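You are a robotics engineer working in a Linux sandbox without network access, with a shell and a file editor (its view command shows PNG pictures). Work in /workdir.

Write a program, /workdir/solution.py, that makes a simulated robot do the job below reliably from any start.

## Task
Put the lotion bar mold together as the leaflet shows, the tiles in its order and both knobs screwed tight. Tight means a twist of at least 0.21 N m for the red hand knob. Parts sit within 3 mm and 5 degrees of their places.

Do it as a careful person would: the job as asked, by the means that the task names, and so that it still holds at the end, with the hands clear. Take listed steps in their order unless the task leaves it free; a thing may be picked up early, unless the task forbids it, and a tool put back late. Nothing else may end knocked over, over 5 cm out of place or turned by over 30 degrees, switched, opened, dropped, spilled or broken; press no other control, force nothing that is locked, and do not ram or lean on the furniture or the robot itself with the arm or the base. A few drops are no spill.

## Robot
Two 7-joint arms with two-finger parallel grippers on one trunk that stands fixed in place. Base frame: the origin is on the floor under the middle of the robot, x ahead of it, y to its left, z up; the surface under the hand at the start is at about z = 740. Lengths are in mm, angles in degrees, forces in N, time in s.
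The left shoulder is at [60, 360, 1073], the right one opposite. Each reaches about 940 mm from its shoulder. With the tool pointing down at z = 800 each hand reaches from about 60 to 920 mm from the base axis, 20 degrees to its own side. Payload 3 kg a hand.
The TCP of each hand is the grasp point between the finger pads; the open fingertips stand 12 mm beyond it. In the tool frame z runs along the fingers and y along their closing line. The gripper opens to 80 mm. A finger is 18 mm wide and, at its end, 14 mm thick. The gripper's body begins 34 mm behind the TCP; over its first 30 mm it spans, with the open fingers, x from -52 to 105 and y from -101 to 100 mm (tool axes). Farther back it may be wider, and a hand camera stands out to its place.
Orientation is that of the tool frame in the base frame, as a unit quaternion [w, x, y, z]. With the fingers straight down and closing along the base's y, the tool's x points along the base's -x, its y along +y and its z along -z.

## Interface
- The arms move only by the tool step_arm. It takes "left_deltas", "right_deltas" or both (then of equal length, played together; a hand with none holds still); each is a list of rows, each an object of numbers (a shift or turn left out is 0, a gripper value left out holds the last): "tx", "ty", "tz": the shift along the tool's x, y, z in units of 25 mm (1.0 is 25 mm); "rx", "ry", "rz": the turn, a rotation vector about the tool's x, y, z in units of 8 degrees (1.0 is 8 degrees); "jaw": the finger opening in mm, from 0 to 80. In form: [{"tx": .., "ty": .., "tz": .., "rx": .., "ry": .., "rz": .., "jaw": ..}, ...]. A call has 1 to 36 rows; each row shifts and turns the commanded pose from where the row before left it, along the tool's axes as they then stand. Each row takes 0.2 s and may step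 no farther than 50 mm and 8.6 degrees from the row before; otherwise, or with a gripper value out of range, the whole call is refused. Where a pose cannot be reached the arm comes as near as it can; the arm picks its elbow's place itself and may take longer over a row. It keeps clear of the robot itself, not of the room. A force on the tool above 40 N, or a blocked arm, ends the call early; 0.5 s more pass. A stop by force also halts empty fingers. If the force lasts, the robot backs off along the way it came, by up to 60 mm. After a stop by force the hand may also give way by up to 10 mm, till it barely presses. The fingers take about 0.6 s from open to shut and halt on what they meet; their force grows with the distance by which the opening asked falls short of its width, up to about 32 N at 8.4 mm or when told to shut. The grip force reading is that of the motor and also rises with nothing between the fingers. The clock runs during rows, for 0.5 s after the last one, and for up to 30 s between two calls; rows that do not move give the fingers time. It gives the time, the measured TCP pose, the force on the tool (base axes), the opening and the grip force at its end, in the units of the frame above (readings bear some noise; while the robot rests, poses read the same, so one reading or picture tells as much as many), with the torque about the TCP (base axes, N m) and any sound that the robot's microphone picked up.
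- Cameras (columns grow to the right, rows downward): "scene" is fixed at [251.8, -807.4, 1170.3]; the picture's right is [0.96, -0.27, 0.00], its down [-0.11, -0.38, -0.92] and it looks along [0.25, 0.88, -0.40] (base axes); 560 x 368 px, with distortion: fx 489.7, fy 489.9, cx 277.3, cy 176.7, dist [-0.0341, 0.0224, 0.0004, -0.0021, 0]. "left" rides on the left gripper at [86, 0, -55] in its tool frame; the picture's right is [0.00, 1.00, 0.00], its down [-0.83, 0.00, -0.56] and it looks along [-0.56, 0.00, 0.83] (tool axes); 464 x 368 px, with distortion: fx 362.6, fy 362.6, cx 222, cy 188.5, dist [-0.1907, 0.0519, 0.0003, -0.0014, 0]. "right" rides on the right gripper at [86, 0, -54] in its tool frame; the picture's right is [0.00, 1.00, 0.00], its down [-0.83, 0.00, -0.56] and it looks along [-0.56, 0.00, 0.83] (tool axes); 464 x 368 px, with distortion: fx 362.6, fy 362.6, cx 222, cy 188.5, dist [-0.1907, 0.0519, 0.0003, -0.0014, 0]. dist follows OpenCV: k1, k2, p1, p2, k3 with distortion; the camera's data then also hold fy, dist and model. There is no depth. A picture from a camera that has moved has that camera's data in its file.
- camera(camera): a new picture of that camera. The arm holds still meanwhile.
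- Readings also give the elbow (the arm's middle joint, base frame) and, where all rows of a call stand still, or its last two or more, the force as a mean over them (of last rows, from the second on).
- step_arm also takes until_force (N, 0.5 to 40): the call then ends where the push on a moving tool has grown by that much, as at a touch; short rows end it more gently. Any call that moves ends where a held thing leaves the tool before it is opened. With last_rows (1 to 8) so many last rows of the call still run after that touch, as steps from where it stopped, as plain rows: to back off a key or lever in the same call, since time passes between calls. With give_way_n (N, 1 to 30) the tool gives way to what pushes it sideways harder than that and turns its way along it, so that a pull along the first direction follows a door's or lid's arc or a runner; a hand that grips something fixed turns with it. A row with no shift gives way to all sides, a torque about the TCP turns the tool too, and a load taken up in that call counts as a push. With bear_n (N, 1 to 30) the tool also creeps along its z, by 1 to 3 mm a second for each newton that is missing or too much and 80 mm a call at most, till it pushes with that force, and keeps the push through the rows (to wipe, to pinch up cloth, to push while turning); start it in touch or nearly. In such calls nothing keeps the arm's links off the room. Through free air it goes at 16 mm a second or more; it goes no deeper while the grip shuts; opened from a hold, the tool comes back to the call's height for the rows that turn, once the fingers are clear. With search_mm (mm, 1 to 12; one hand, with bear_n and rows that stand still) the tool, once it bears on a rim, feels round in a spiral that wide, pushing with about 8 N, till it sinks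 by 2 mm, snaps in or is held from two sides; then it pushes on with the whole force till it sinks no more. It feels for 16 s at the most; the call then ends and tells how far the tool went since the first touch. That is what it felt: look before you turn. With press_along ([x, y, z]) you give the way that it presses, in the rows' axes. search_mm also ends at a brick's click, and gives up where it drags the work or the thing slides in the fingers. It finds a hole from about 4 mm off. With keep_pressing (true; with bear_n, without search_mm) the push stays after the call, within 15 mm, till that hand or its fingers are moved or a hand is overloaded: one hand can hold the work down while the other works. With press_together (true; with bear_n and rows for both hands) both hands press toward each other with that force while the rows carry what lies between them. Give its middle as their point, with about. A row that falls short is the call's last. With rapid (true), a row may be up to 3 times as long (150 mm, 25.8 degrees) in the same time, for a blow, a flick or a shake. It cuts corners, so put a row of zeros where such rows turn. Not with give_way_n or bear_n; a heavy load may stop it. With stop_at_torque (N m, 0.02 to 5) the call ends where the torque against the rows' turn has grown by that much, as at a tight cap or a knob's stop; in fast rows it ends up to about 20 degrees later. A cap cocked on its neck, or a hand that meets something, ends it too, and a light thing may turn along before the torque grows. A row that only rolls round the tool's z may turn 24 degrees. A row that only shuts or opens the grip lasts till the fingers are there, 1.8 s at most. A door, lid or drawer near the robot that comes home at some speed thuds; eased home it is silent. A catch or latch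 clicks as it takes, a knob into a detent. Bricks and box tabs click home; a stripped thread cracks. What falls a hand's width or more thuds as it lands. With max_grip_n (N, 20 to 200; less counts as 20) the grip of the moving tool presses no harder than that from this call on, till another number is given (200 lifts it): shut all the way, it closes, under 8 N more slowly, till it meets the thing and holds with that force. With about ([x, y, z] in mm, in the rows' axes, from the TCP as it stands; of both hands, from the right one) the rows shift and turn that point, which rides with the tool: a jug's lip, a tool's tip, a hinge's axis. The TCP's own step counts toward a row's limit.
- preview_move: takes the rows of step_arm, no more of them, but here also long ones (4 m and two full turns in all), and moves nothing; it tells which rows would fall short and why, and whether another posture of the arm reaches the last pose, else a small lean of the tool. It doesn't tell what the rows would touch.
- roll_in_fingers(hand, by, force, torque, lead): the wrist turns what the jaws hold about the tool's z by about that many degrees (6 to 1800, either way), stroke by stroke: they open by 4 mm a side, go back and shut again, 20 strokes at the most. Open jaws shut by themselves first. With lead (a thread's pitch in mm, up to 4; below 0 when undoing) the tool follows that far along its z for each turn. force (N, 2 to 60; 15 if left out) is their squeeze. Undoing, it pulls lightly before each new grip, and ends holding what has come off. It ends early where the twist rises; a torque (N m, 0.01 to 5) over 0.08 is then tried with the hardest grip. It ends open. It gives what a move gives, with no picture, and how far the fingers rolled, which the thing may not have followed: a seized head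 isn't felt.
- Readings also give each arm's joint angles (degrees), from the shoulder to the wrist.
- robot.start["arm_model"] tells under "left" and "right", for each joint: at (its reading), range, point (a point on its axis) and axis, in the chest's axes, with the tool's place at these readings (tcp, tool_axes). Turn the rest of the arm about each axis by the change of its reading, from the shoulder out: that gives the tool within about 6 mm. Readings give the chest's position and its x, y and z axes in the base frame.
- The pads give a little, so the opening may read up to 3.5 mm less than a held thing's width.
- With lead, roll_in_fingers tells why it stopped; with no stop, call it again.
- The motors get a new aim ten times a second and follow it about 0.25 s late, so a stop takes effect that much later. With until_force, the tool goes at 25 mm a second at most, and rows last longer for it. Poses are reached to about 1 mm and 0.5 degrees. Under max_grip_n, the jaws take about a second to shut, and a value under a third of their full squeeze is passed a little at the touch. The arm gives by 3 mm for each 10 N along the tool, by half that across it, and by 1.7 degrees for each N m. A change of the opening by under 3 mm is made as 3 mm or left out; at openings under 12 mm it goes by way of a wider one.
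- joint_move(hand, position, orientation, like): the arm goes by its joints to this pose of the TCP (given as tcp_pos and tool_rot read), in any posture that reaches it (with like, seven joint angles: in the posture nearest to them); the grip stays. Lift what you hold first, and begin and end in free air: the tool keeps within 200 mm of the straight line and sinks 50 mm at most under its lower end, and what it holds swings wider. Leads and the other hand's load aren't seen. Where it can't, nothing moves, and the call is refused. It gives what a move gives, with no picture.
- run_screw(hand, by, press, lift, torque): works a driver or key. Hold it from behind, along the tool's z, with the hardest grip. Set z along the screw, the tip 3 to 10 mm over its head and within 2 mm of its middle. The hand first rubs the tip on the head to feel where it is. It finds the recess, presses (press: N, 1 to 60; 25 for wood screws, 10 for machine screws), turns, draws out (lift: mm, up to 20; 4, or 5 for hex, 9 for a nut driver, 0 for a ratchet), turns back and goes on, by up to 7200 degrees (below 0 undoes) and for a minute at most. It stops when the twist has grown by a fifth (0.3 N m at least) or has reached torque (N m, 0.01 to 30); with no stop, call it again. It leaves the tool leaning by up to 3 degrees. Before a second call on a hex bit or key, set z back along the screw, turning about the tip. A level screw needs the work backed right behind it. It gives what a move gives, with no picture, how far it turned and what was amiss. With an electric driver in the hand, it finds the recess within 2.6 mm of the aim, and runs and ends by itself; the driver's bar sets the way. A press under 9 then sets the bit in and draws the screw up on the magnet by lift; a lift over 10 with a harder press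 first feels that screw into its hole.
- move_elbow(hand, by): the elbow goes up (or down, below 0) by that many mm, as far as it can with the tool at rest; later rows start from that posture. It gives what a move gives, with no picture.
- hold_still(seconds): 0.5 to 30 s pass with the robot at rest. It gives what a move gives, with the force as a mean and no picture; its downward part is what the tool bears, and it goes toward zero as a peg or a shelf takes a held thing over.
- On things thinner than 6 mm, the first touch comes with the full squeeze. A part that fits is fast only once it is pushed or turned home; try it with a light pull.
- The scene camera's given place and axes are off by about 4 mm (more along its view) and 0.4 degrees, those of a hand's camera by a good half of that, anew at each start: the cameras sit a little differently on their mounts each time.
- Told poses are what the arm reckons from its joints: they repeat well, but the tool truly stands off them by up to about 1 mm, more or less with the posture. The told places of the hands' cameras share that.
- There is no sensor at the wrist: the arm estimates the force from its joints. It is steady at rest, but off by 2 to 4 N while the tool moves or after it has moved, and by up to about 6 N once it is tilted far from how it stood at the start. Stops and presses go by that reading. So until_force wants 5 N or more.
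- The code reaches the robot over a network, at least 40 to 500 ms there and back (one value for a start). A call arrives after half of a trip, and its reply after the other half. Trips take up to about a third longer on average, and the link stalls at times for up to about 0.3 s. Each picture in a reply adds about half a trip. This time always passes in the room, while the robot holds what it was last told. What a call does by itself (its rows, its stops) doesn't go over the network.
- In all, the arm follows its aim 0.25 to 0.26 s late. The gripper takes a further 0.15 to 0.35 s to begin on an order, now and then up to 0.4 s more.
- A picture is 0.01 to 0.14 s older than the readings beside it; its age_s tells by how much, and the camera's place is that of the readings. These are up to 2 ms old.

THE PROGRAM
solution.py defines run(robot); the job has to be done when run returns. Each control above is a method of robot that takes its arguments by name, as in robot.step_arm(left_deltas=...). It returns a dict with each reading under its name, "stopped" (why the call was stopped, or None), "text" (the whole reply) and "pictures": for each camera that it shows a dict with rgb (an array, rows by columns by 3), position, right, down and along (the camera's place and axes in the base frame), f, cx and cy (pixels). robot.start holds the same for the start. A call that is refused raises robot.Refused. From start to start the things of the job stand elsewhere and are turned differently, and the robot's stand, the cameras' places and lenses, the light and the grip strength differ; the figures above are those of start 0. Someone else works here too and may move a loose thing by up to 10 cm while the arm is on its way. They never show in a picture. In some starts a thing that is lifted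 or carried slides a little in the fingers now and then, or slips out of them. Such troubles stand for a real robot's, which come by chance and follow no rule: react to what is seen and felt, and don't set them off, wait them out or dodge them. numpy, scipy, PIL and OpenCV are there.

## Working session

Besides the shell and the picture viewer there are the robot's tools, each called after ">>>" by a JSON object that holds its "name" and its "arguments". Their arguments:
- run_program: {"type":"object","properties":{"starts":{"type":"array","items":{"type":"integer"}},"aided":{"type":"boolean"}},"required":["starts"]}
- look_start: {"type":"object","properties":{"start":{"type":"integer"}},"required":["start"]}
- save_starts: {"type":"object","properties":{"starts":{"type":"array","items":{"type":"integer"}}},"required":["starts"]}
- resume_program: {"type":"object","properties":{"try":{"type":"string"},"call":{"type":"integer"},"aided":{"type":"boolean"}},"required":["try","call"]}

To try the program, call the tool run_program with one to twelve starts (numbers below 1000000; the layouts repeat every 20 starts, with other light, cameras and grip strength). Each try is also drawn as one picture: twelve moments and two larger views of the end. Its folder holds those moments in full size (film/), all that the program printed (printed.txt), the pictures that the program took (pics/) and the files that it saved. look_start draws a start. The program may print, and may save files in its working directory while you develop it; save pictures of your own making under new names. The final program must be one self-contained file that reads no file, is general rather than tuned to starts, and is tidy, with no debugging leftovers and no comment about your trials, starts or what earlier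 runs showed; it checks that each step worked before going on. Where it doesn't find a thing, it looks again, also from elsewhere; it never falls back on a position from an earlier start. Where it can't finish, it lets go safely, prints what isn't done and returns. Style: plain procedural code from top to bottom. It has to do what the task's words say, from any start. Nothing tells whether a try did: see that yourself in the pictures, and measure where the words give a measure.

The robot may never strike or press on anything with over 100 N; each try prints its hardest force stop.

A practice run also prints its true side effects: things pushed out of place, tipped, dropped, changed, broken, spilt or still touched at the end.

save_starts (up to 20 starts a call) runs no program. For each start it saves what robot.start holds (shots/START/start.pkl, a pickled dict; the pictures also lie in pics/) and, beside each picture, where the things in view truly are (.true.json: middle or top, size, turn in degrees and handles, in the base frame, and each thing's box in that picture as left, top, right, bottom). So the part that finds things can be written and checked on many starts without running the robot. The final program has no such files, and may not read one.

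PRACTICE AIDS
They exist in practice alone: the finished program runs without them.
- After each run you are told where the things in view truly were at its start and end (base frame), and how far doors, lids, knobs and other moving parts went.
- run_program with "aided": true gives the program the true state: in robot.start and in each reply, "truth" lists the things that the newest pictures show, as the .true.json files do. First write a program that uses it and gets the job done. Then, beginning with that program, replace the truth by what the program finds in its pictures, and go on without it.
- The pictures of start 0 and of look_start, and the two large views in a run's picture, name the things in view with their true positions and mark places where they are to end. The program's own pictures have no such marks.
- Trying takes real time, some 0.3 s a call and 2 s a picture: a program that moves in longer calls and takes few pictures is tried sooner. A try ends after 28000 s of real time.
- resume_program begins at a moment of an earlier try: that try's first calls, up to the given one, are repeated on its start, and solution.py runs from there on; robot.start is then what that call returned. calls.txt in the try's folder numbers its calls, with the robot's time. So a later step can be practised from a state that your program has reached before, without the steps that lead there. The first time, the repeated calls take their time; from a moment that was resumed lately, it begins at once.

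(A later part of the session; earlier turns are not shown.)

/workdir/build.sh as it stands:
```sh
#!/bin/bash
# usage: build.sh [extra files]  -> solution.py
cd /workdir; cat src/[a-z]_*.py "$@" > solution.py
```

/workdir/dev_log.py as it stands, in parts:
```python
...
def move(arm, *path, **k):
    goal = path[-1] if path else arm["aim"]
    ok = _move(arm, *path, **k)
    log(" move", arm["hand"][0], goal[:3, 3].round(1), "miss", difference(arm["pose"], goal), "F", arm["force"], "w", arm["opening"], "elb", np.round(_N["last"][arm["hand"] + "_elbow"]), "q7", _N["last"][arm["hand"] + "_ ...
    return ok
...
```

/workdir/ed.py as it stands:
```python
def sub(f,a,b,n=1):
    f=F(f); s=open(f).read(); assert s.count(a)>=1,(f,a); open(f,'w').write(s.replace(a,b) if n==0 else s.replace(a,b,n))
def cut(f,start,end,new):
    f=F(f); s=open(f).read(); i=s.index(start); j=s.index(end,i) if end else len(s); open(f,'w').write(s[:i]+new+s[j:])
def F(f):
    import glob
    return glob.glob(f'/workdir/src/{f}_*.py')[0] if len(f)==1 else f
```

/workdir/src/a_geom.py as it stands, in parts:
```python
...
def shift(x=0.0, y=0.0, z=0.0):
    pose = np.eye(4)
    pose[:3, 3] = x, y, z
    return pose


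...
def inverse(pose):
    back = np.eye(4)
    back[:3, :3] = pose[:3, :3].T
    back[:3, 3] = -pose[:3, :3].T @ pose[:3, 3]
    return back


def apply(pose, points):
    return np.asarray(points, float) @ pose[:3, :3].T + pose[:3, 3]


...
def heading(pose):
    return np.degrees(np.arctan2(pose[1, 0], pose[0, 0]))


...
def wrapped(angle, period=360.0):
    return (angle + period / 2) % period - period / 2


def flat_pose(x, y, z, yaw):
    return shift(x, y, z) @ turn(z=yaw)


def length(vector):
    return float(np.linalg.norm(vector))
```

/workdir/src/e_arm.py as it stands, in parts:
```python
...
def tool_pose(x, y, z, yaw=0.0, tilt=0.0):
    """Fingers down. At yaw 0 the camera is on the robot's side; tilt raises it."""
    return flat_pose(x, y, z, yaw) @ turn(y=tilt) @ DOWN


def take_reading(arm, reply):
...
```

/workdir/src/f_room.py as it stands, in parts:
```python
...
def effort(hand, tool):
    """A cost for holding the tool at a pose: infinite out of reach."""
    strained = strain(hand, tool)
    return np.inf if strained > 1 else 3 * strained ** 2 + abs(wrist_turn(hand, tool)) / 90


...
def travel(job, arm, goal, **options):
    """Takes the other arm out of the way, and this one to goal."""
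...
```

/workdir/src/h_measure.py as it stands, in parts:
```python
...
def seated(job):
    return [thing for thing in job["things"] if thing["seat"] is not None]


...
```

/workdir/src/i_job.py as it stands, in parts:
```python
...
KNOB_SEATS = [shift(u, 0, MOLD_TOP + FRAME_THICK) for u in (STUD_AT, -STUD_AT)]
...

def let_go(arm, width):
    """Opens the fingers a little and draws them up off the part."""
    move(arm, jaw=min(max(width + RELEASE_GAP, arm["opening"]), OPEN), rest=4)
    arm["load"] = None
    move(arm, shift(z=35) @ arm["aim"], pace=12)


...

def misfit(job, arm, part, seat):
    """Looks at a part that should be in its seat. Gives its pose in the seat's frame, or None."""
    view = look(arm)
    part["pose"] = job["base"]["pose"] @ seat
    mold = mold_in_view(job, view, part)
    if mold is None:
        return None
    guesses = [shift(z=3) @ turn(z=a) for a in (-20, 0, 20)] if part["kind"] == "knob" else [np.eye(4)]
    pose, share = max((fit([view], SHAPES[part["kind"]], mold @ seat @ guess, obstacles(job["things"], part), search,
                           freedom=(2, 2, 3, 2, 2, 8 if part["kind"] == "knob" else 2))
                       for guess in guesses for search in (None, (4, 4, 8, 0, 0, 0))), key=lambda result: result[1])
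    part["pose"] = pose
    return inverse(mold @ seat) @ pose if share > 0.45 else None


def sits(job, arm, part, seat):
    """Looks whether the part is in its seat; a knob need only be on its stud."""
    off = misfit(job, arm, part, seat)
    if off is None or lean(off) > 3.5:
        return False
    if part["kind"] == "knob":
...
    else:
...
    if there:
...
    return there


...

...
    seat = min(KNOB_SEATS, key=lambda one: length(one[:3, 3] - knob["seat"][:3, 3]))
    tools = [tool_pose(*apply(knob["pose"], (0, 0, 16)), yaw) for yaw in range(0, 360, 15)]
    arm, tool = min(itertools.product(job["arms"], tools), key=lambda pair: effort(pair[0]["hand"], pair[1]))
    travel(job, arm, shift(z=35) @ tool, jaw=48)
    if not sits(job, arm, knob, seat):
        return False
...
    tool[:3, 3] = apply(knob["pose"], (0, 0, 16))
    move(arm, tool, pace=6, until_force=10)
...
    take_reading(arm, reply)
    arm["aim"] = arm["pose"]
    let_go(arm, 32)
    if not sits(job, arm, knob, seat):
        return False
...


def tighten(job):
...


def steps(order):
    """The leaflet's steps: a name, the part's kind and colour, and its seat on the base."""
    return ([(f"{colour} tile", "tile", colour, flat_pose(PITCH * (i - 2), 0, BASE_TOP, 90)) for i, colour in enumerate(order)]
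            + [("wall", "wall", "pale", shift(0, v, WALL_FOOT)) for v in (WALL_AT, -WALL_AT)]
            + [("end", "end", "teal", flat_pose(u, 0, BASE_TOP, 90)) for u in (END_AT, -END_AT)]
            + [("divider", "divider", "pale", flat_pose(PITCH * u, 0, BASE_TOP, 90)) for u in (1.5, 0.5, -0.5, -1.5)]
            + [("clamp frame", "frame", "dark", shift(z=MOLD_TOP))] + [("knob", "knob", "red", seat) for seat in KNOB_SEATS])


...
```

>>> {"name": "resume_program", "arguments": {"try": "016_start5", "call": 357}}

```text
start 5: the program ran to its end; ended at 1723 s after 397 calls; force stops 0; side effects: none; picture: runs/019_start5/film.png
truly, at the start (base frame, mm): mold base middle [510.0, 61.0, 790.0], turned -88.0 degrees; honeycomb tile middle [480.0, 282.0, 756.0], turned -11.0 degrees; flower tile middle [615.0, 468.0, 746.0], turned 99.0 degrees; leaf tile middle [635.0, 262.0, 756.0], turned 180.0 degrees; star tile middle [483.0, 452.0, 746.0], turned -139.0 degrees; stripe tile middle [380.0, 346.0, 756.0], turned 70.0 degrees; long mold wall middle [372.0, 58.0, 772.0], turned -88.0 degrees; long mold wall middle [418.0, 59.0, 772.0], turned -88.0 degrees; mold end middle [627.0, -180.0, 769.0], turned 2.0 degrees; mold divider middle [584.0, -182.0, 769.0], turned 2.0 degrees; mold divider middle [541.0, -183.0, 769.0], turned 2.0 degrees; mold divider middle [498.0, -184.0, 769.0], turned 2.0 degrees; mold divider middle [455.0, -185.0, 769.0], turned 2.0 degrees; mold end middle [412.0, -186.0, 769.0], turned 2.0 degrees; clamp frame middle [624.0, 65.0, 766.0], turned -88.0 degrees; red hand knob middle [414.0, 210.0, 760.0], turned -88.0 degrees
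truly, at the end (base frame, mm): mold base middle [506.0, 60.0, 790.0], turned -89.0 degrees; honeycomb tile middle [506.0, 139.0, 776.0], turned -89.0 degrees; flower tile middle [506.0, 99.0, 776.0], turned 91.0 degrees; leaf tile middle [507.0, 59.0, 776.0], turned 91.0 degrees; star tile middle [507.0, 20.0, 776.0], turned 91.0 degrees; stripe tile middle [507.0, -20.0, 776.0], turned 90.0 degrees; long mold wall middle [474.0, 60.0, 786.0], turned -89.0 degrees; long mold wall middle [538.0, 60.0, 786.0], turned -89.0 degrees; mold end middle [505.0, 162.0, 789.0], turned 91.0 degrees; mold divider middle [506.0, 40.0, 789.0], turned 91.0 degrees; mold divider middle [506.0, 80.0, 789.0], turned -89.0 degrees; mold divider middle [507.0, 0.0, 789.0], turned -89.0 degrees; mold divider middle [505.0, 120.0, 789.0], turned 91.0 degrees; mold end middle [507.0, -42.0, 789.0], turned -89.0 degrees; clamp frame middle [507.0, 60.0, 812.0], turned -89.0 degrees; red hand knob middle [505.0, 193.0, 826.0], turned -121.0 degrees
```

```bash
cd /workdir && grep -E "TORQUE|REPLY" runs/019_start5/log.txt | cut -c1-400
```

```text
[366 1127s] TORQUE slow (31.1, 27.8) -4.6 -88.1
[373 1144s] TORQUE slow (30.8, 28.1) -5.4 -88.1
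[380 1160s] TORQUE slow (31.1, 27.3) -5.7 -88.13
[387 1174s] TORQUE fast (31.1, 28.3) -6.5 -88.24
[394 1188s] TORQUE fast (31.1, 28.2) -7.5 -88.49
[401 1202s] TORQUE fast (31.3, 28.2) -12.3 -88.76
[408 1216s] TORQUE low (31.7, 27.9) -12.5 -88.86
[415 1231s] TORQUE low (31.7, 27.5) -13.1 -89.04
[422 1246s] TORQUE high (30.8, 27.4) -13.5 -89.24
[429 1260s] TORQUE high (31.1, 27.9) -13.5 -89.4
[431 1272s]   REPLY roll_in_fingers {'hand': 'right', 'by': 90, 'lead': 1.25, 'torque': 2, 'force': 60}  | fingers rolled: 90.0 / strokes: 2
[435 1278s] TORQUE roll (48.3, 0.1) -14.0 -89.45
[437 1289s]   REPLY roll_in_fingers {'hand': 'right', 'by': 90, 'lead': 1.25, 'torque': 2, 'force': 60}  | fingers rolled: 90.0 / strokes: 2
[441 1295s] TORQUE roll (48.3, 0.1) -14.0 -89.55
[592 1501s] TORQUE pairs right [-0.01  0.34] 0.351 0.024 [0.32 0.48 0.49 0.26 0.26 0.37 0.49 0.35 0.32 0.29 0.53 0.19 0.39 0.59 0.29 0.62 0.18 0.24 0.2  0.31 0.35 0.15 0.42 0.24 0.16 0.3  0.58 0.5  0.31 0.36]
[596 1505s] TORQUE end -15.5
[750 1718s] TORQUE pairs left [0.11 0.34] 0.232 0.03 [ 0.14  0.24 -0.02  0.25  0.4   0.45  0.33  0.39  0.45  0.53 -0.02  0.23  0.38  0.29  0.15  0.25  0.3   0.34 -0.02  0.25 -0.08  0.16  0.44  0.25 -0.02  0.03  0.34  0.05  0.21  0.28]
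[754 1722s] TORQUE end -1.5
```

```bash
cd /workdir && python - <<'E'
from ed import *
cut('i','def roll(','def misfit','')
sub('i','THREAD, SNUG, TIGHT = 1.25, 0.08, 0.33','THREAD = 1.25')
cut('i','def turn_knob','def steps','''def turn_knob(job, knob):
    """Screws a knob on by some turns with the hardest grip. Tells whether it is down and turns no further."""
    seat = min(KNOB_SEATS, key=lambda one: length(one[:3, 3] - knob["seat"][:3, 3]))
    tools = [tool_pose(*apply(knob["pose"], (0, 0, 16)), yaw) for yaw in range(0, 360, 15)]
    arm, tool = min(itertools.product(job["arms"], tools), key=lambda pair: effort(pair[0]["hand"], pair[1]))
    travel(job, arm, shift(z=35) @ tool, jaw=48)
    if not sits(job, arm, knob, seat):
        return False
    before = inverse(seat) @ knob["seat"]
    tool[:3, 3] = apply(knob["pose"], (0, 0, 16))
    move(arm, tool, pace=6, until_force=10)
    angle = 210.0 + 60 * int(np.clip((before[2, 3] - 1.5) * 6 / THREAD, 0, 11))
    reply = arm["robot"].roll_in_fingers(hand=arm["hand"], by=angle, lead=THREAD, force=60, torque=0.6)
    take_reading(arm, reply)
    arm["aim"] = arm["pose"]
    let_go(arm, 32)
    if not sits(job, arm, knob, seat):
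        return False
    after = inverse(seat) @ knob["seat"]
    followed = abs(wrapped(heading(before) - heading(after), 60))
    slid = abs(wrapped(reply["fingers rolled"], 60)) > 20 and followed < 10
    return after[2, 3] < 2 and (slid or "twist" in (reply["stopped"] or ""))


def tighten(job):
    """Screws the knobs down by turns, since one alone would lever the frame up. Tells whether both are tight."""
    knobs = [thing for thing in seated(job) if thing["kind"] == "knob"]
    return any(all([turn_knob(job, knob) for knob in knobs]) for _ in range(10))


''')
sub('i','''    if part["kind"] == "knob" and length(off[:2, 3]) < 3 and off[2, 3] < 9:
        part["seat"] = seat @ flat_pose(0, 0, off[2, 3], heading(off))
    elif length(off[:3, 3]) < 2.2 and abs(heading(off)) < 3.5:
        part["seat"] = seat @ shift(*off[:2, 3])
    return part["seat"] is not None''','''    if part["kind"] == "knob":
        there, place = length(off[:2, 3]) < 3 and off[2, 3] < 9, flat_pose(0, 0, off[2, 3], heading(off))
    else:
        there, place = length(off[:3, 3]) < 2.2 and abs(heading(off)) < 3.5, shift(*off[:2, 3])
    if there:
        part["seat"] = seat @ place
    return there''')
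E
./build.sh dev_log.py && python -c "import solution" && rm -f log.txt fits.pkl
```

```text
(no output)
```

>>> {"name": "run_program", "arguments": {"starts": [40,41,42,43,44,46,47,48]}}

```text
start 40: the program ran to its end; ended at 655 s after 344 calls; force stops 0; side effects: none; picture: runs/020_start40/film.png
truly, at the start (base frame, mm): mold base middle [511.0, -60.0, 790.0], turned -90.0 degrees; honeycomb tile middle [510.0, 135.0, 756.0], turned -55.0 degrees; flower tile middle [526.0, 323.0, 746.0], turned 97.0 degrees; leaf tile middle [626.0, 127.0, 756.0], turned -95.0 degrees; star tile middle [447.0, 291.0, 752.0], turned 144.0 degrees; stripe tile middle [614.0, 329.0, 746.0], turned -102.0 degrees; long mold wall middle [373.0, -60.0, 772.0], turned -90.0 degrees; long mold wall middle [419.0, -60.0, 772.0], turned -90.0 degrees; mold end middle [621.0, -305.0, 769.0], turned 0.0 degrees; mold divider middle [578.0, -305.0, 769.0], turned 0.0 degrees; mold divider middle [535.0, -305.0, 769.0], turned 0.0 degrees; mold divider middle [492.0, -305.0, 769.0], turned 0.0 degrees; mold divider middle [449.0, -305.0, 769.0], turned 0.0 degrees; mold end middle [406.0, -305.0, 769.0], turned 0.0 degrees; clamp frame middle [625.0, -60.0, 766.0], turned -90.0 degrees; red hand knob middle [436.0, 150.0, 760.0], turned -90.0 degrees
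truly, at the end (base frame, mm): mold base middle [511.0, -60.0, 790.0], turned -90.0 degrees; honeycomb tile middle [511.0, 20.0, 776.0], turned -90.0 degrees; flower tile middle [511.0, -20.0, 776.0], turned 90.0 degrees; leaf tile middle [511.0, -60.0, 776.0], turned -90.0 degrees; star tile middle [511.0, -100.0, 776.0], turned 90.0 degrees; stripe tile middle [511.0, -140.0, 776.0], turned -90.0 degrees; long mold wall middle [479.0, -60.0, 786.0], turned -90.0 degrees; long mold wall middle [543.0, -60.0, 786.0], turned -90.0 degrees; mold end middle [511.0, 42.0, 789.0], turned -90.0 degrees; mold divider middle [512.0, -40.0, 789.0], turned -90.0 degrees; mold divider middle [511.0, -80.0, 789.0], turned -90.0 degrees; mold divider middle [511.0, -95.0, 807.0], turned -91.0 degrees; mold divider middle [512.0, -120.0, 789.0], turned -90.0 degrees; mold end middle [512.0, -162.0, 789.0], turned -90.0 degrees; clamp frame middle [625.0, -60.0, 766.0], turned -90.0 degrees; red hand knob middle [436.0, 150.0, 760.0], turned -90.0 degrees
Not done: divider gave up

start 41: the program ran to its end; ended at 494 s after 300 calls; force stops 0; side effects: none; picture: runs/020_start41/film.png
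truly, at the start (base frame, mm): mold base middle [661.0, 140.0, 790.0], turned -90.0 degrees; honeycomb tile middle [651.0, 350.0, 756.0], turned -90.0 degrees; flower tile middle [531.0, 527.0, 746.0], turned 64.0 degrees; leaf tile middle [763.0, 359.0, 756.0], turned -155.0 degrees; star tile middle [640.0, 535.0, 746.0], turned 103.0 degrees; stripe tile middle [732.0, 483.0, 753.0], turned -15.0 degrees; long mold wall middle [523.0, 140.0, 772.0], turned -90.0 degrees; long mold wall middle [569.0, 140.0, 772.0], turned -90.0 degrees; mold end middle [771.0, -105.0, 769.0], turned 0.0 degrees; mold divider middle [728.0, -105.0, 769.0], turned 0.0 degrees; mold divider middle [685.0, -105.0, 769.0], turned 0.0 degrees; mold divider middle [642.0, -105.0, 769.0], turned 0.0 degrees; mold divider middle [599.0, -105.0, 769.0], turned 0.0 degrees; mold end middle [556.0, -105.0, 769.0], turned 0.0 degrees; clamp frame middle [775.0, 140.0, 766.0], turned -90.0 degrees; red hand knob middle [586.0, 350.0, 760.0], turned -90.0 degrees
truly, at the end (base frame, mm): mold base middle [661.0, 140.0, 790.0], turned -90.0 degrees; honeycomb tile middle [661.0, 220.0, 776.0], turned -90.0 degrees; flower tile middle [661.0, 180.0, 776.0], turned -90.0 degrees; leaf tile middle [661.0, 140.0, 776.0], turned 90.0 degrees; star tile middle [661.0, 100.0, 776.0], turned 90.0 degrees; stripe tile middle [661.0, 60.0, 776.0], turned -90.0 degrees; long mold wall middle [693.0, 140.0, 786.0], turned -90.0 degrees; long mold wall middle [629.0, 140.0, 786.0], turned -90.0 degrees; mold end middle [661.0, 242.0, 789.0], turned -90.0 degrees; mold divider middle [672.0, 110.0, 819.0], turned -58.0 degrees; mold divider middle [661.0, 160.0, 789.0], turned 90.0 degrees; mold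 divider middle [661.0, 120.0, 789.0], turned 90.0 degrees; mold divider middle [661.0, 80.0, 789.0], turned 90.0 degrees; mold end middle [661.0, 38.0, 789.0], turned 90.0 degrees; clamp frame middle [775.0, 140.0, 766.0], turned -90.0 degrees; red hand knob middle [586.0, 350.0, 760.0], turned -90.0 degrees
Not done: divider gave up

start 42: the program ran to its end; ended at 1046 s after 542 calls; force stops 5, the hardest at 53 N; side effects: none; picture: runs/020_start42/film.png
truly, at the start (base frame, mm): mold base middle [561.0, 90.0, 790.0], turned -90.0 degrees; honeycomb tile middle [568.0, 282.0, 756.0], turned 6.0 degrees; flower tile middle [594.0, 366.0, 756.0], turned 137.0 degrees; leaf tile middle [695.0, 293.0, 756.0], turned 93.0 degrees; star tile middle [618.0, 471.0, 746.0], turned 120.0 degrees; stripe tile middle [501.0, 365.0, 756.0], turned -18.0 degrees; long mold wall middle [423.0, 90.0, 772.0], turned -90.0 degrees; long mold wall middle [469.0, 90.0, 772.0], turned -90.0 degrees; mold end middle [671.0, -155.0, 769.0], turned 0.0 degrees; mold divider middle [628.0, -155.0, 769.0], turned 0.0 degrees; mold divider middle [585.0, -155.0, 769.0], turned 0.0 degrees; mold divider middle [542.0, -155.0, 769.0], turned 0.0 degrees; mold divider middle [499.0, -155.0, 769.0], turned 0.0 degrees; mold end middle [456.0, -155.0, 769.0], turned 0.0 degrees; clamp frame middle [675.0, 90.0, 766.0], turned -90.0 degrees; red hand knob middle [504.0, 275.0, 760.0], turned -54.0 degrees
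truly, at the end (base frame, mm): mold base middle [554.0, 90.0, 790.0], turned -92.0 degrees; honeycomb tile middle [557.0, 170.0, 776.0], turned -92.0 degrees; flower tile middle [556.0, 130.0, 776.0], turned 88.0 degrees; leaf tile middle [554.0, 90.0, 776.0], turned -92.0 degrees; star tile middle [552.0, 50.0, 776.0], turned 88.0 degrees; stripe tile middle [551.0, 10.0, 776.0], turned -92.0 degrees; long mold wall middle [600.0, 9.0, 774.0], turned -92.0 degrees; long mold wall middle [505.0, 92.0, 774.0], turned -92.0 degrees; mold end middle [611.0, 111.0, 810.0], turned 90.0 degrees; mold divider middle [610.0, 69.0, 810.0], turned 89.0 degrees; mold divider middle [607.0, -51.0, 810.0], turned 88.0 degrees; mold divider middle [609.0, 29.0, 810.0], turned 90.0 degrees; mold divider middle [608.0, -11.0, 810.0], turned -90.0 degrees; mold end middle [621.0, -93.0, 801.0], turned -92.0 degrees; clamp frame middle [676.0, 90.0, 766.0], turned -90.0 degrees; red hand knob middle [504.0, 275.0, 760.0], turned -54.0 degrees
Not done: clamp frame gave up

start 43: the program ran to its end; ended at 581 s after 336 calls; force stops 0; side effects: none; picture: runs/020_start43/film.png
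truly, at the start (base frame, mm): mold base middle [611.0, 40.0, 790.0], turned -90.0 degrees; honeycomb tile middle [601.0, 250.0, 756.0], turned -90.0 degrees; flower tile middle [766.0, 426.0, 746.0], turned 156.0 degrees; leaf tile middle [748.0, 244.0, 756.0], turned 83.0 degrees; star tile middle [519.0, 346.0, 756.0], turned -169.0 degrees; stripe tile middle [694.0, 314.0, 756.0], turned -32.0 degrees; long mold wall middle [473.0, 40.0, 772.0], turned -90.0 degrees; long mold wall middle [519.0, 40.0, 772.0], turned -90.0 degrees; mold end middle [721.0, -205.0, 769.0], turned 0.0 degrees; mold divider middle [678.0, -205.0, 769.0], turned 0.0 degrees; mold divider middle [635.0, -205.0, 769.0], turned 0.0 degrees; mold divider middle [592.0, -205.0, 769.0], turned 0.0 degrees; mold divider middle [549.0, -205.0, 769.0], turned 0.0 degrees; mold end middle [506.0, -205.0, 769.0], turned 0.0 degrees; clamp frame middle [725.0, 40.0, 766.0], turned -90.0 degrees; red hand knob middle [527.0, 193.0, 760.0], turned 102.0 degrees
truly, at the end (base frame, mm): mold base middle [611.0, 40.0, 790.0], turned -90.0 degrees; honeycomb tile middle [611.0, 120.0, 776.0], turned -90.0 degrees; flower tile middle [611.0, 80.0, 776.0], turned 90.0 degrees; leaf tile middle [611.0, 40.0, 776.0], turned -90.0 degrees; star tile middle [611.0, 0.0, 776.0], turned 90.0 degrees; stripe tile middle [611.0, -40.0, 776.0], turned -90.0 degrees; long mold wall middle [643.0, 40.0, 786.0], turned -90.0 degrees; long mold wall middle [579.0, 40.0, 786.0], turned -90.0 degrees; mold end middle [612.0, 141.0, 789.0], turned -90.0 degrees; mold divider middle [612.0, 99.0, 789.0], turned -90.0 degrees; mold divider middle [612.0, 59.0, 789.0], turned -90.0 degrees; mold divider middle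 [612.0, 19.0, 789.0], turned -90.0 degrees; mold divider middle [612.0, -21.0, 789.0], turned -90.0 degrees; mold end middle [612.0, -62.0, 789.0], turned -90.0 degrees; clamp frame middle [611.0, 39.0, 816.0], turned -90.0 degrees; red hand knob middle [527.0, 193.0, 760.0], turned 102.0 degrees
Not done: clamp frame gave up

start 44: the program ran to its end; ended at 519 s after 322 calls; force stops 0; side effects: none; picture: runs/020_start44/film.png
truly, at the start (base frame, mm): mold base middle [515.0, 35.0, 790.0], turned -88.0 degrees; honeycomb tile middle [513.0, 247.0, 756.0], turned 40.0 degrees; flower tile middle [616.0, 358.0, 756.0], turned -78.0 degrees; leaf tile middle [621.0, 259.0, 756.0], turned 59.0 degrees; star tile middle [533.0, 387.0, 752.0], turned -10.0 degrees; stripe tile middle [430.0, 312.0, 756.0], turned 167.0 degrees; long mold wall middle [377.0, 31.0, 772.0], turned -88.0 degrees; long mold wall middle [423.0, 32.0, 772.0], turned -88.0 degrees; mold end middle [632.0, -207.0, 769.0], turned 2.0 degrees; mold divider middle [589.0, -208.0, 769.0], turned 2.0 degrees; mold divider middle [546.0, -210.0, 769.0], turned 2.0 degrees; mold divider middle [503.0, -211.0, 769.0], turned 2.0 degrees; mold divider middle [460.0, -212.0, 769.0], turned 2.0 degrees; mold end middle [417.0, -213.0, 769.0], turned 2.0 degrees; clamp frame middle [629.0, 38.0, 766.0], turned -88.0 degrees; red hand knob middle [434.0, 242.0, 760.0], turned -88.0 degrees
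truly, at the end (base frame, mm): mold base middle [515.0, 34.0, 790.0], turned -88.0 degrees; honeycomb tile middle [513.0, 114.0, 776.0], turned 92.0 degrees; flower tile middle [514.0, 74.0, 776.0], turned -88.0 degrees; leaf tile middle [515.0, 34.0, 776.0], turned 92.0 degrees; star tile middle [516.0, -5.0, 776.0], turned -88.0 degrees; stripe tile middle [517.0, -46.0, 776.0], turned 92.0 degrees; long mold wall middle [483.0, 33.0, 786.0], turned -88.0 degrees; long mold wall middle [547.0, 35.0, 786.0], turned -88.0 degrees; mold end middle [511.0, 136.0, 789.0], turned -88.0 degrees; mold divider middle [514.0, 54.0, 789.0], turned -88.0 degrees; mold divider middle [515.0, 14.0, 789.0], turned -88.0 degrees; mold divider middle [519.0, -26.0, 827.0], turned -89.0 degrees; mold divider middle [516.0, -26.0, 789.0], turned -88.0 degrees; mold end middle [517.0, -68.0, 789.0], turned -88.0 degrees; clamp frame middle [629.0, 38.0, 766.0], turned -88.0 degrees; red hand knob middle [434.0, 242.0, 760.0], turned -88.0 degrees
Not done: divider gave up

start 46: the program ran to its end; ended at 656 s after 334 calls; force stops 0; side effects: none; picture: runs/020_start46/film.png
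truly, at the start (base frame, mm): mold base middle [602.0, -42.0, 790.0], turned 88.0 degrees; honeycomb tile middle [629.0, 183.0, 756.0], turned -114.0 degrees; flower tile middle [667.0, 310.0, 756.0], turned -179.0 degrees; leaf tile middle [705.0, 200.0, 756.0], turned -90.0 degrees; star tile middle [522.0, 313.0, 756.0], turned -73.0 degrees; stripe tile middle [611.0, 302.0, 756.0], turned -166.0 degrees; long mold wall middle [476.0, -9.0, 772.0], turned -90.0 degrees; long mold wall middle [522.0, -9.0, 772.0], turned -90.0 degrees; mold end middle [723.0, -255.0, 769.0], turned 0.0 degrees; mold divider middle [680.0, -255.0, 769.0], turned 0.0 degrees; mold divider middle [637.0, -255.0, 769.0], turned 0.0 degrees; mold divider middle [594.0, -255.0, 769.0], turned 0.0 degrees; mold divider middle [551.0, -255.0, 769.0], turned 0.0 degrees; mold end middle [508.0, -254.0, 769.0], turned 0.0 degrees; clamp frame middle [728.0, -10.0, 766.0], turned -90.0 degrees; red hand knob middle [529.0, 155.0, 760.0], turned 92.0 degrees
truly, at the end (base frame, mm): mold base middle [602.0, -42.0, 790.0], turned 88.0 degrees; honeycomb tile middle [599.0, -122.0, 776.0], turned -92.0 degrees; flower tile middle [601.0, -81.0, 776.0], turned 88.0 degrees; leaf tile middle [602.0, -42.0, 776.0], turned -92.0 degrees; star tile middle [604.0, -2.0, 776.0], turned -92.0 degrees; stripe tile middle [606.0, 38.0, 776.0], turned 88.0 degrees; long mold wall middle [571.0, -41.0, 786.0], turned -92.0 degrees; long mold wall middle [635.0, -43.0, 786.0], turned -92.0 degrees; mold end middle [599.0, -144.0, 789.0], turned -92.0 degrees; mold divider middle [603.0, -32.0, 807.0], turned -92.0 degrees; mold divider middle [603.0, -26.0, 807.0], turned -92.0 degrees; mold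 divider middle [605.0, 18.0, 789.0], turned -93.0 degrees; mold end middle [607.0, 60.0, 789.0], turned -92.0 degrees; clamp frame middle [728.0, -10.0, 766.0], turned -90.0 degrees; red hand knob middle [529.0, 155.0, 760.0], turned 92.0 degrees; red hand knob middle [445.0, 257.0, 754.0], turned 56.0 degrees
Not done: divider gave up

start 47: the program ran to its end; ended at 631 s after 324 calls; force stops 0; side effects: none; picture: runs/020_start47/film.png
truly, at the start (base frame, mm): mold base middle [661.0, 140.0, 790.0], turned -90.0 degrees; honeycomb tile middle [651.0, 350.0, 756.0], turned -90.0 degrees; flower tile middle [704.0, 513.0, 746.0], turned 40.0 degrees; leaf tile middle [779.0, 359.0, 756.0], turned -117.0 degrees; star tile middle [556.0, 500.0, 752.0], turned 27.0 degrees; stripe tile middle [540.0, 415.0, 756.0], turned -104.0 degrees; long mold wall middle [523.0, 140.0, 772.0], turned -90.0 degrees; long mold wall middle [569.0, 140.0, 772.0], turned -90.0 degrees; mold end middle [771.0, -105.0, 769.0], turned 0.0 degrees; mold divider middle [728.0, -105.0, 769.0], turned 0.0 degrees; mold divider middle [685.0, -105.0, 769.0], turned 0.0 degrees; mold divider middle [642.0, -105.0, 769.0], turned 0.0 degrees; mold divider middle [599.0, -105.0, 769.0], turned 0.0 degrees; mold end middle [556.0, -105.0, 769.0], turned 0.0 degrees; clamp frame middle [775.0, 140.0, 766.0], turned -90.0 degrees; red hand knob middle [586.0, 350.0, 760.0], turned -90.0 degrees
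truly, at the end (base frame, mm): mold base middle [661.0, 140.0, 790.0], turned -90.0 degrees; honeycomb tile middle [661.0, 220.0, 776.0], turned -90.0 degrees; flower tile middle [661.0, 180.0, 776.0], turned -90.0 degrees; leaf tile middle [661.0, 140.0, 776.0], turned -90.0 degrees; star tile middle [661.0, 100.0, 776.0], turned -89.0 degrees; stripe tile middle [661.0, 60.0, 776.0], turned -90.0 degrees; long mold wall middle [693.0, 140.0, 786.0], turned -90.0 degrees; long mold wall middle [629.0, 139.0, 786.0], turned -90.0 degrees; mold end middle [662.0, 241.0, 789.0], turned -90.0 degrees; mold divider middle [727.0, -105.0, 769.0], turned 0.0 degrees; mold divider middle [684.0, 59.0, 810.0], turned 0.0 degrees; mold divider middle [662.0, 120.0, 789.0], turned 90.0 degrees; mold divider middle [662.0, 80.0, 789.0], turned 90.0 degrees; mold end middle [662.0, 37.0, 789.0], turned 90.0 degrees; clamp frame middle [775.0, 140.0, 766.0], turned -90.0 degrees; red hand knob middle [586.0, 350.0, 760.0], turned -90.0 degrees
Not done: divider gave up

start 48: the program ran to its end; ended at 608 s after 337 calls; force stops 0; side effects: none; picture: runs/020_start48/film.png
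truly, at the start (base frame, mm): mold base middle [511.0, 90.0, 790.0], turned -90.0 degrees; honeycomb tile middle [487.0, 309.0, 756.0], turned -70.0 degrees; flower tile middle [641.0, 431.0, 753.0], turned 111.0 degrees; leaf tile middle [570.0, 315.0, 756.0], turned -13.0 degrees; star tile middle [402.0, 414.0, 756.0], turned 40.0 degrees; stripe tile middle [522.0, 478.0, 746.0], turned -68.0 degrees; long mold wall middle [373.0, 90.0, 772.0], turned -90.0 degrees; long mold wall middle [419.0, 90.0, 772.0], turned -90.0 degrees; mold end middle [621.0, -155.0, 769.0], turned 0.0 degrees; mold divider middle [578.0, -155.0, 769.0], turned 0.0 degrees; mold divider middle [535.0, -155.0, 769.0], turned 0.0 degrees; mold divider middle [492.0, -155.0, 769.0], turned 0.0 degrees; mold divider middle [449.0, -155.0, 769.0], turned 0.0 degrees; mold end middle [406.0, -155.0, 769.0], turned 0.0 degrees; clamp frame middle [625.0, 90.0, 766.0], turned -90.0 degrees; red hand knob middle [405.0, 265.0, 760.0], turned 162.0 degrees
truly, at the end (base frame, mm): mold base middle [510.0, 90.0, 790.0], turned -90.0 degrees; long mold wall middle [543.0, 89.0, 786.0], turned -90.0 degrees; mold end middle [511.0, 191.0, 789.0], turned 90.0 degrees; clamp frame middle [625.0, 90.0, 766.0], turned -90.0 degrees; guest towel middle [696.0, -402.0, 759.0], its own corners [[640.0, -293.0, 743.0], [624.0, -432.0, 759.0], [586.0, -512.0, 747.0], [715.0, -306.0, 790.0]], 33% lying open; blue prep board middle [511.0, 90.0, 751.0], turned -90.0 degrees
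Not done: divider gave up
```

```bash
cd /workdir
for s in 40 41 44 47; do echo == $s; awk '/MOUNT divider/{n++} n>=3' runs/020_start$s/log.txt | grep -v "fit [a-z]* \[[0-9]*, " | sed -E 's/elb \[[^]]*\] q7 [-0-9.]*//; s/ +/ /g' | grep -E "MOUNT|CHOOSE|fit|PUSH|SITS|LINE|REPLY|FOUND|SEARCH" | cut -c1-170 | head -34; done
```

```text
== 40
[306 580s] MOUNT divider pale
[306 580s] CHOOSE -> PLAN pale divider <[ 579.1 -304.6 751.3] h90.3 l0.0> right cost 1.3 grip <[-0. 0. 28.8] h180.0 l180.0> w4 tilt None seat <[-20. 0. 20.] h90.0 l0.0> (
[307 584s] REPLY step_arm {} | hardest press of base, trunk or arm so far: 32 N / stops so far: 5
[308 584s] fit divider [102] [ 0.12 0.04 -0. 0.01 0. -0.22] 0.85
[309 587s] REPLY step_arm {} | hardest press of base, trunk or arm so far: 32 N / stops so far: 5
[311 590s] REPLY step_arm {'until_force': 10} | hardest press of base, trunk or arm so far: 32 N / stops so far: 5
[312 592s] REPLY step_arm {} | hardest press of base, trunk or arm so far: 32 N / stops so far: 5
[313 593s] REPLY step_arm {} | hardest press of base, trunk or arm so far: 32 N / stops so far: 5
[314 598s] REPLY step_arm {} | hardest press of base, trunk or arm so far: 32 N / stops so far: 5
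[315 598s] fit divider [104] [ 0.1 -0.03 0.14 -0. 0.07 0.01] 0.84
[315 598s] fit divider [104] [-3.48 -0.04 -4.76 -0. 6.51 0.01] 0.91
[315 598s] fit mold [104] [ 0.14 0.1 0.04 -0.02 0. -0.12] 0.59
[315 598s] fit mold [104] [ 0.13 0.14 0.08 -0.04 0. -0.14] 0.57
[315 598s] LINE_UP right <[-20. 0. 20.] h90.0 l0.0> 4 -> <[512.5 -39.9 799.9] h-179.8 l179.9> (0.8s)
[316 600s] REPLY step_arm {} | hardest press of base, trunk or arm so far: 32 N / stops so far: 5
[317 604s] REPLY step_arm {'until_force': 8} | hardest press of base, trunk or arm so far: 32 N / stops so far: 5
[317 604s] PUSH_HOME right <[512.5 -39.9 799.9] h-179.8 l179.9> 38 -> 0.07 (0.0s)
[318 607s] REPLY step_arm {} | hardest press of base, trunk or arm so far: 32 N / stops so far: 5
[319 608s] REPLY step_arm {} | hardest press of base, trunk or arm so far: 32 N / stops so far: 5
[320 608s] fit mold [105] [ 0.1 -0.12 0.05 0.01 -0. -0.1 ] 0.64
[320 608s] fit mold [105] [ 0.12 0.01 0.13 -0.02 0.01 -0. ] 0.57
[320 608s] fit divider [105] [ 0.02 -0.31 0.32 -0.16 0.16 0.06] 0.89
[320 608s] fit divider [105] [ 0.02 -0.31 0.31 -0.15 0.16 0.06] 0.89
[320 608s] SITS right pale divider <[512.5 -40.3 771.7] h0.2 l0.2> <[-20. 0. 20.] h90.0 l0.0> -> True (0.7s)
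[320 608s] MOUNT divider pale
[321 613s] REPLY step_arm {} | hardest press of base, trunk or arm so far: 32 N / stops so far: 5
[322 616s] REPLY step_arm {} | hardest press of base, trunk or arm so far: 32 N / stops so far: 5
[324 619s] REPLY step_arm {} | hardest press of base, trunk or arm so far: 32 N / stops so far: 5
[326 622s] REPLY step_arm {} | hardest press of base, trunk or arm so far: 32 N / stops so far: 5
[328 626s] REPLY step_arm {} | hardest press of base, trunk or arm so far: 32 N / stops so far: 5
[330 628s] REPLY step_arm {} | hardest press of base, trunk or arm so far: 32 N / stops so far: 5
[331 631s] REPLY step_arm {} | hardest press of base, trunk or arm so far: 32 N / stops so far: 5
[333 634s] REPLY step_arm {} | hardest press of base, trunk or arm so far: 32 N / stops so far: 5
[335 636s] REPLY step_arm {} | hardest press of base, trunk or arm so far: 32 N / stops so far: 5
== 41
[216 368s] MOUNT divider pale
[216 368s] CHOOSE -> PLAN pale divider <[ 684.5 -106.4 751.2] h90.2 l0.0> left cost 3.3 grip <[ 0. -0. 30.2] h-0.0 l180.0> w4 tilt None seat <[-20. 0. 20.] h-90.0 l0.0> (
[218 373s] fit divider [68] [ 2.98 -0.88 -0.03 0. 0. 0.15] 0.61
[225 385s] fit divider [70] [ 0.02 -0.01 -0.03 0. 0.02 0. ] 0.57
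[225 385s] fit divider [70] [ 1.67 0. -2.99 -0. -2.68 -0. ] 0.94
[225 385s] fit mold [70] [ 0.22 0.41 -0.36 -0.03 -0.01 -0.03] 0.57
[225 385s] fit mold [70] [ 0.44 0.6 -0.77 -0.06 -0.07 0.21] 0.61
[227 387s] fit divider [71] [ 0.01 -0.01 0.04 -0. -0.04 -0. ] 0.79
[227 387s] fit divider [71] [ 2.75 -0.01 -4.08 -0. -4.67 -0. ] 0.74
[227 387s] fit mold [71] [-0.36 0.26 -0.42 -0.01 -0.01 0.04] 0.55
[227 387s] fit mold [71] [-0.56 0.01 -0.72 -0.03 0.03 0.02] 0.55
[227 387s] LINE_UP left <[-20. 0. 20.] h-90.0 l0.0> 4 -> <[662.6 160.5 803.4] h-179.7 l177.1> (1.7s)
[229 392s] PUSH_HOME left <[662.6 160.5 803.4] h-179.7 l177.1> 38 -> 19.16 (0.0s)
[232 395s] fit mold [72] [ 0.05 0.36 -0.6 -0.01 -0.01 0.08] 0.58
[232 395s] fit mold [72] [ 0.05 -0.05 -0.85 -0.04 -0.01 -0.04] 0.58
[232 395s] fit divider [72] [ 0.11 -0.52 -0.31 -0.1 -0.15 -0.09] 0.94
[232 395s] fit divider [72] [ 0.11 -0.53 -0.31 -0.11 -0.16 -0.09] 0.95
[232 395s] SITS left pale divider <[662.3 161.1 770.1] h-179.8 l0.3> <[-20. 0. 20.] h-90.0 l0.0> -> True (0.9s)
[232 395s] MOUNT divider pale
[232 395s] CHOOSE -> PLAN pale divider <[ 727.6 -106.6 751.2] h89.9 l0.0> right cost 5.3 grip <[-5.6 0. 28.7] h180.0 l150.0> w4 tilt None seat <[-60. 0. 20.] h90.0 l0.0> 
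[235 403s] fit divider [73] [ 1.09 0.8 0.02 -0. 0. -0.17] 0.86
[241 413s] REPLY step_arm {} | right hand out of reach, approached as far as the arm can: row 12 (row 12: joint 1, 2 at its end (1 is at the shoulder); short by 16.0 mm a
[242 413s] fit divider [75] [ 0. 0.07 -0.01 0. -0. -0.02] 0.71
[242 413s] fit divider [75] [ 1.4 0.07 -1.23 0. -1.69 -0.02] 0.53
[242 413s] fit mold [75] [ 0.54 -0.94 -0.34 -0.01 -0.02 0.05] 0.37
[242 413s] fit mold [75] [ 0.49 -2.15 -0.56 -0.03 0.09 -0.4 ] 0.58
[243 415s] REPLY step_arm {} | right hand out of reach, approached as far as the arm can: row 1 (row 1: joint 1, 2 at its end (1 is at the shoulder); short by 6.0 mm and 
[244 415s] fit divider [76] [ 0.01 0.04 0.01 0. 0. -0.01] 0.81
[244 415s] fit divider [76] [ 1.29 0.04 -0.98 0. -1.85 -0.01] 0.86
[244 415s] fit mold [76] [ 0.18 0.13 -0.45 -0.01 0.06 -0.02] 0.58
[244 415s] fit mold [76] [ 0.14 0.2 -0.7 -0.02 0.06 -0.09] 0.6
[245 417s] REPLY step_arm {} | right hand out of reach, approached as far as the arm can: row 1 (row 1: joint 1, 2 at its end (1 is at the shoulder); short by 6.0 mm and 
[246 417s] fit divider [77] [ 0.01 0.03 0.02 0. 0. -0.01] 0.85
[246 417s] fit divider [77] [ 1.28 0.03 -0.91 0. -1.87 -0.01] 0.79
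== 44
[266 430s] MOUNT divider pale
[266 430s] CHOOSE -> PLAN pale divider <[ 588.4 -209.7 750.3] h91.5 l0.0> right cost 1.4 grip <[-0. 0. 28.8] h180.0 l180.0> w4 tilt None seat <[-20. 0. 20.] h90.0 l0.0> (
[268 435s] fit divider [84] [ 1. 0.14 -0.14 -0. 0. -0.06] 0.95
[275 446s] fit divider [86] [ 0.14 -0.03 0.16 0.01 0.08 0.03] 0.86
[275 446s] fit divider [86] [-2.54 -0.02 -4.16 0.01 4.79 0.03] 0.9
[275 446s] fit mold [86] [ 0.35 -0.25 -0.01 -0. -0. -0.06] 0.55
[275 446s] fit mold [86] [ 0.47 -0.41 0.17 0. -0.03 -0.11] 0.59
[275 446s] LINE_UP right <[-20. 0. 20.] h90.0 l0.0> 4 -> <[515. 52.4 798.4] h-178.3 l179.7> (0.8s)
[277 451s] PUSH_HOME right <[515. 52.4 798.4] h-178.3 l179.7> 38 -> 16.12 (0.0s)
[280 454s] fit mold [87] [ 0.17 -0.36 0.15 0.01 -0.03 -0. ] 0.54
[280 454s] fit mold [87] [ 0.16 -0.69 0.53 0.01 -0. -0.07] 0.53
[280 454s] fit divider [87] [-0.17 0. -0.73 -0. 0.38 -0.04] 0.91
[280 454s] fit divider [87] [-0.51 0.17 -0.65 0.26 -0.13 -0.06] 0.94
[280 454s] SITS right pale divider <[513.9 52.2 769.7] h1.7 l0.4> <[-20. 0. 20.] h90.0 l0.0> -> True (0.7s)
[280 454s] MOUNT divider pale
[298 478s] FOUND dark frame [630 37 759]; red knob [372 223 748]; red knob [434 242 748]
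[316 506s] FOUND dark frame [629 37 761]; red knob [371 224 746]; red knob [433 243 747]
== 47
[229 460s] MOUNT divider pale
[229 460s] CHOOSE -> PLAN pale divider <[ 686.9 -105.5 751. ] h90.1 l0.0> right cost 3.5 grip <[-2.5 0. 28.4] h180.0 l165.0> w4 tilt None seat <[-20. 0. 20.] h90.0 l0.0> 
[232 469s] fit divider [78] [ 0.99 0.59 0.14 0. -0.01 -0.06] 0.95
[238 482s] REPLY step_arm {} | right hand out of reach, approached as far as the arm can: row 12 (row 12: joint 1 at its end (1 is at the shoulder); short by 20.0 mm and 
[239 482s] fit divider [80] [ 0.04 -0.01 0.13 0. 0.04 0. ] 0.74
[239 482s] fit divider [80] [ 0.31 -0. 1.18 0. -1.03 0. ] 0.93
[239 482s] fit mold [80] [ 0.24 0.84 0.56 -0.03 0.02 -0.36] 0.58
[239 482s] fit mold [80] [ 0.16 1.48 0.66 -0.06 0.03 -0.18] 0.63
[240 484s] REPLY step_arm {} | right hand out of reach, approached as far as the arm can: row 1 (row 1: joint 1 at its end (1 is at the shoulder); short by 5.0 mm and 1.0
[241 484s] fit divider [81] [ 0.02 -0. 0.01 0. -0.01 -0. ] 0.76
[241 484s] fit divider [81] [ 0.3 0. 0.96 0. -1. -0. ] 0.91
[241 484s] fit mold [81] [-0.1 0.06 0.28 -0.05 0.07 -0.16] 0.63
[241 484s] fit mold [81] [-0.01 0.11 0.69 -0.05 0.01 -0.03] 0.66
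[242 487s] REPLY step_arm {} | right hand out of reach, approached as far as the arm can: row 1 (row 1: joint 1 at its end (1 is at the shoulder); short by 6.0 mm and 1.0
[243 487s] fit divider [82] [ 0.02 -0. 0.01 0. -0.01 -0. ] 0.77
[243 487s] fit divider [82] [ 0.26 0.01 0.96 0. -0.99 -0. ] 0.93
[243 487s] fit mold [82] [-0.1 0.08 0.33 -0.05 0.06 -0.16] 0.63
[243 487s] fit mold [82] [-0. 0.12 0.72 -0.05 0.01 -0.03] 0.65
[244 489s] REPLY step_arm {} | right hand out of reach, approached as far as the arm can: row 1 (row 1: joint 1 at its end (1 is at the shoulder); short by 6.0 mm and 1.0
[244 489s] LINE_UP right <[-20. 0. 20.] h90.0 l0.0> 4 -> <[660.1 158.9 800. ] h-179.9 l164.1> (3.2s)
[245 490s] REPLY step_arm {} | right hand out of reach, approached as far as the arm can: row 1 (row 1: joint 1 at its end (1 is at the shoulder); short by 5.0 mm and 1.0
[246 491s] REPLY step_arm {'until_force': 8} | right hand out of reach, approached as far as the arm can: row 1 (row 1: joint 1 at its end (1 is at the shoulder); short b
[246 491s] PUSH_HOME right <[660.1 158.9 800. ] h-179.9 l164.1> 38 -> 89.33 (0.0s)
[247 492s] REPLY step_arm {} | right hand out of reach, approached as far as the arm can: row 1 (row 1: joint 1 at its end (1 is at the shoulder); short by 6.0 mm and 1.0
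[248 494s] REPLY step_arm {} | right hand out of reach, approached as far as the arm can: row 1 (row 1: joint 1 at its end (1 is at the shoulder); short by 23.0 mm and 7.
[249 494s] fit divider [83] [ 0.22 -0. 0.01 0. -0.07 -0. ] 0.94
[249 494s] fit divider [83] [ 0.24 -0. 0.97 -0. -0.99 0. ] 0.95
[249 494s] fit mold [83] [ 0.19 -0. 0.35 -0.05 0.07 -0.09] 0.61
[249 494s] fit mold [83] [ 0.3 0.08 0.79 -0.05 0.02 0.01] 0.66
[250 496s] REPLY step_arm {} | right hand out of reach, approached as far as the arm can: row 1 (row 1: joint 1 at its end (1 is at the shoulder); short by 6.0 mm and 1.0
[251 496s] fit divider [84] [ 0.24 -0. -0. 0. -0.09 0. ] 0.94
[251 496s] fit divider [84] [ 0.08 -0. 0.74 0. -0.74 0. ] 0.95
[251 496s] fit mold [84] [-0.15 -0.08 0.47 -0.06 -0.02 -0.07] 0.65
[251 496s] fit mold [84] [-0.14 0.15 0.71 -0. 0.03 -0.2 ] 0.66
```

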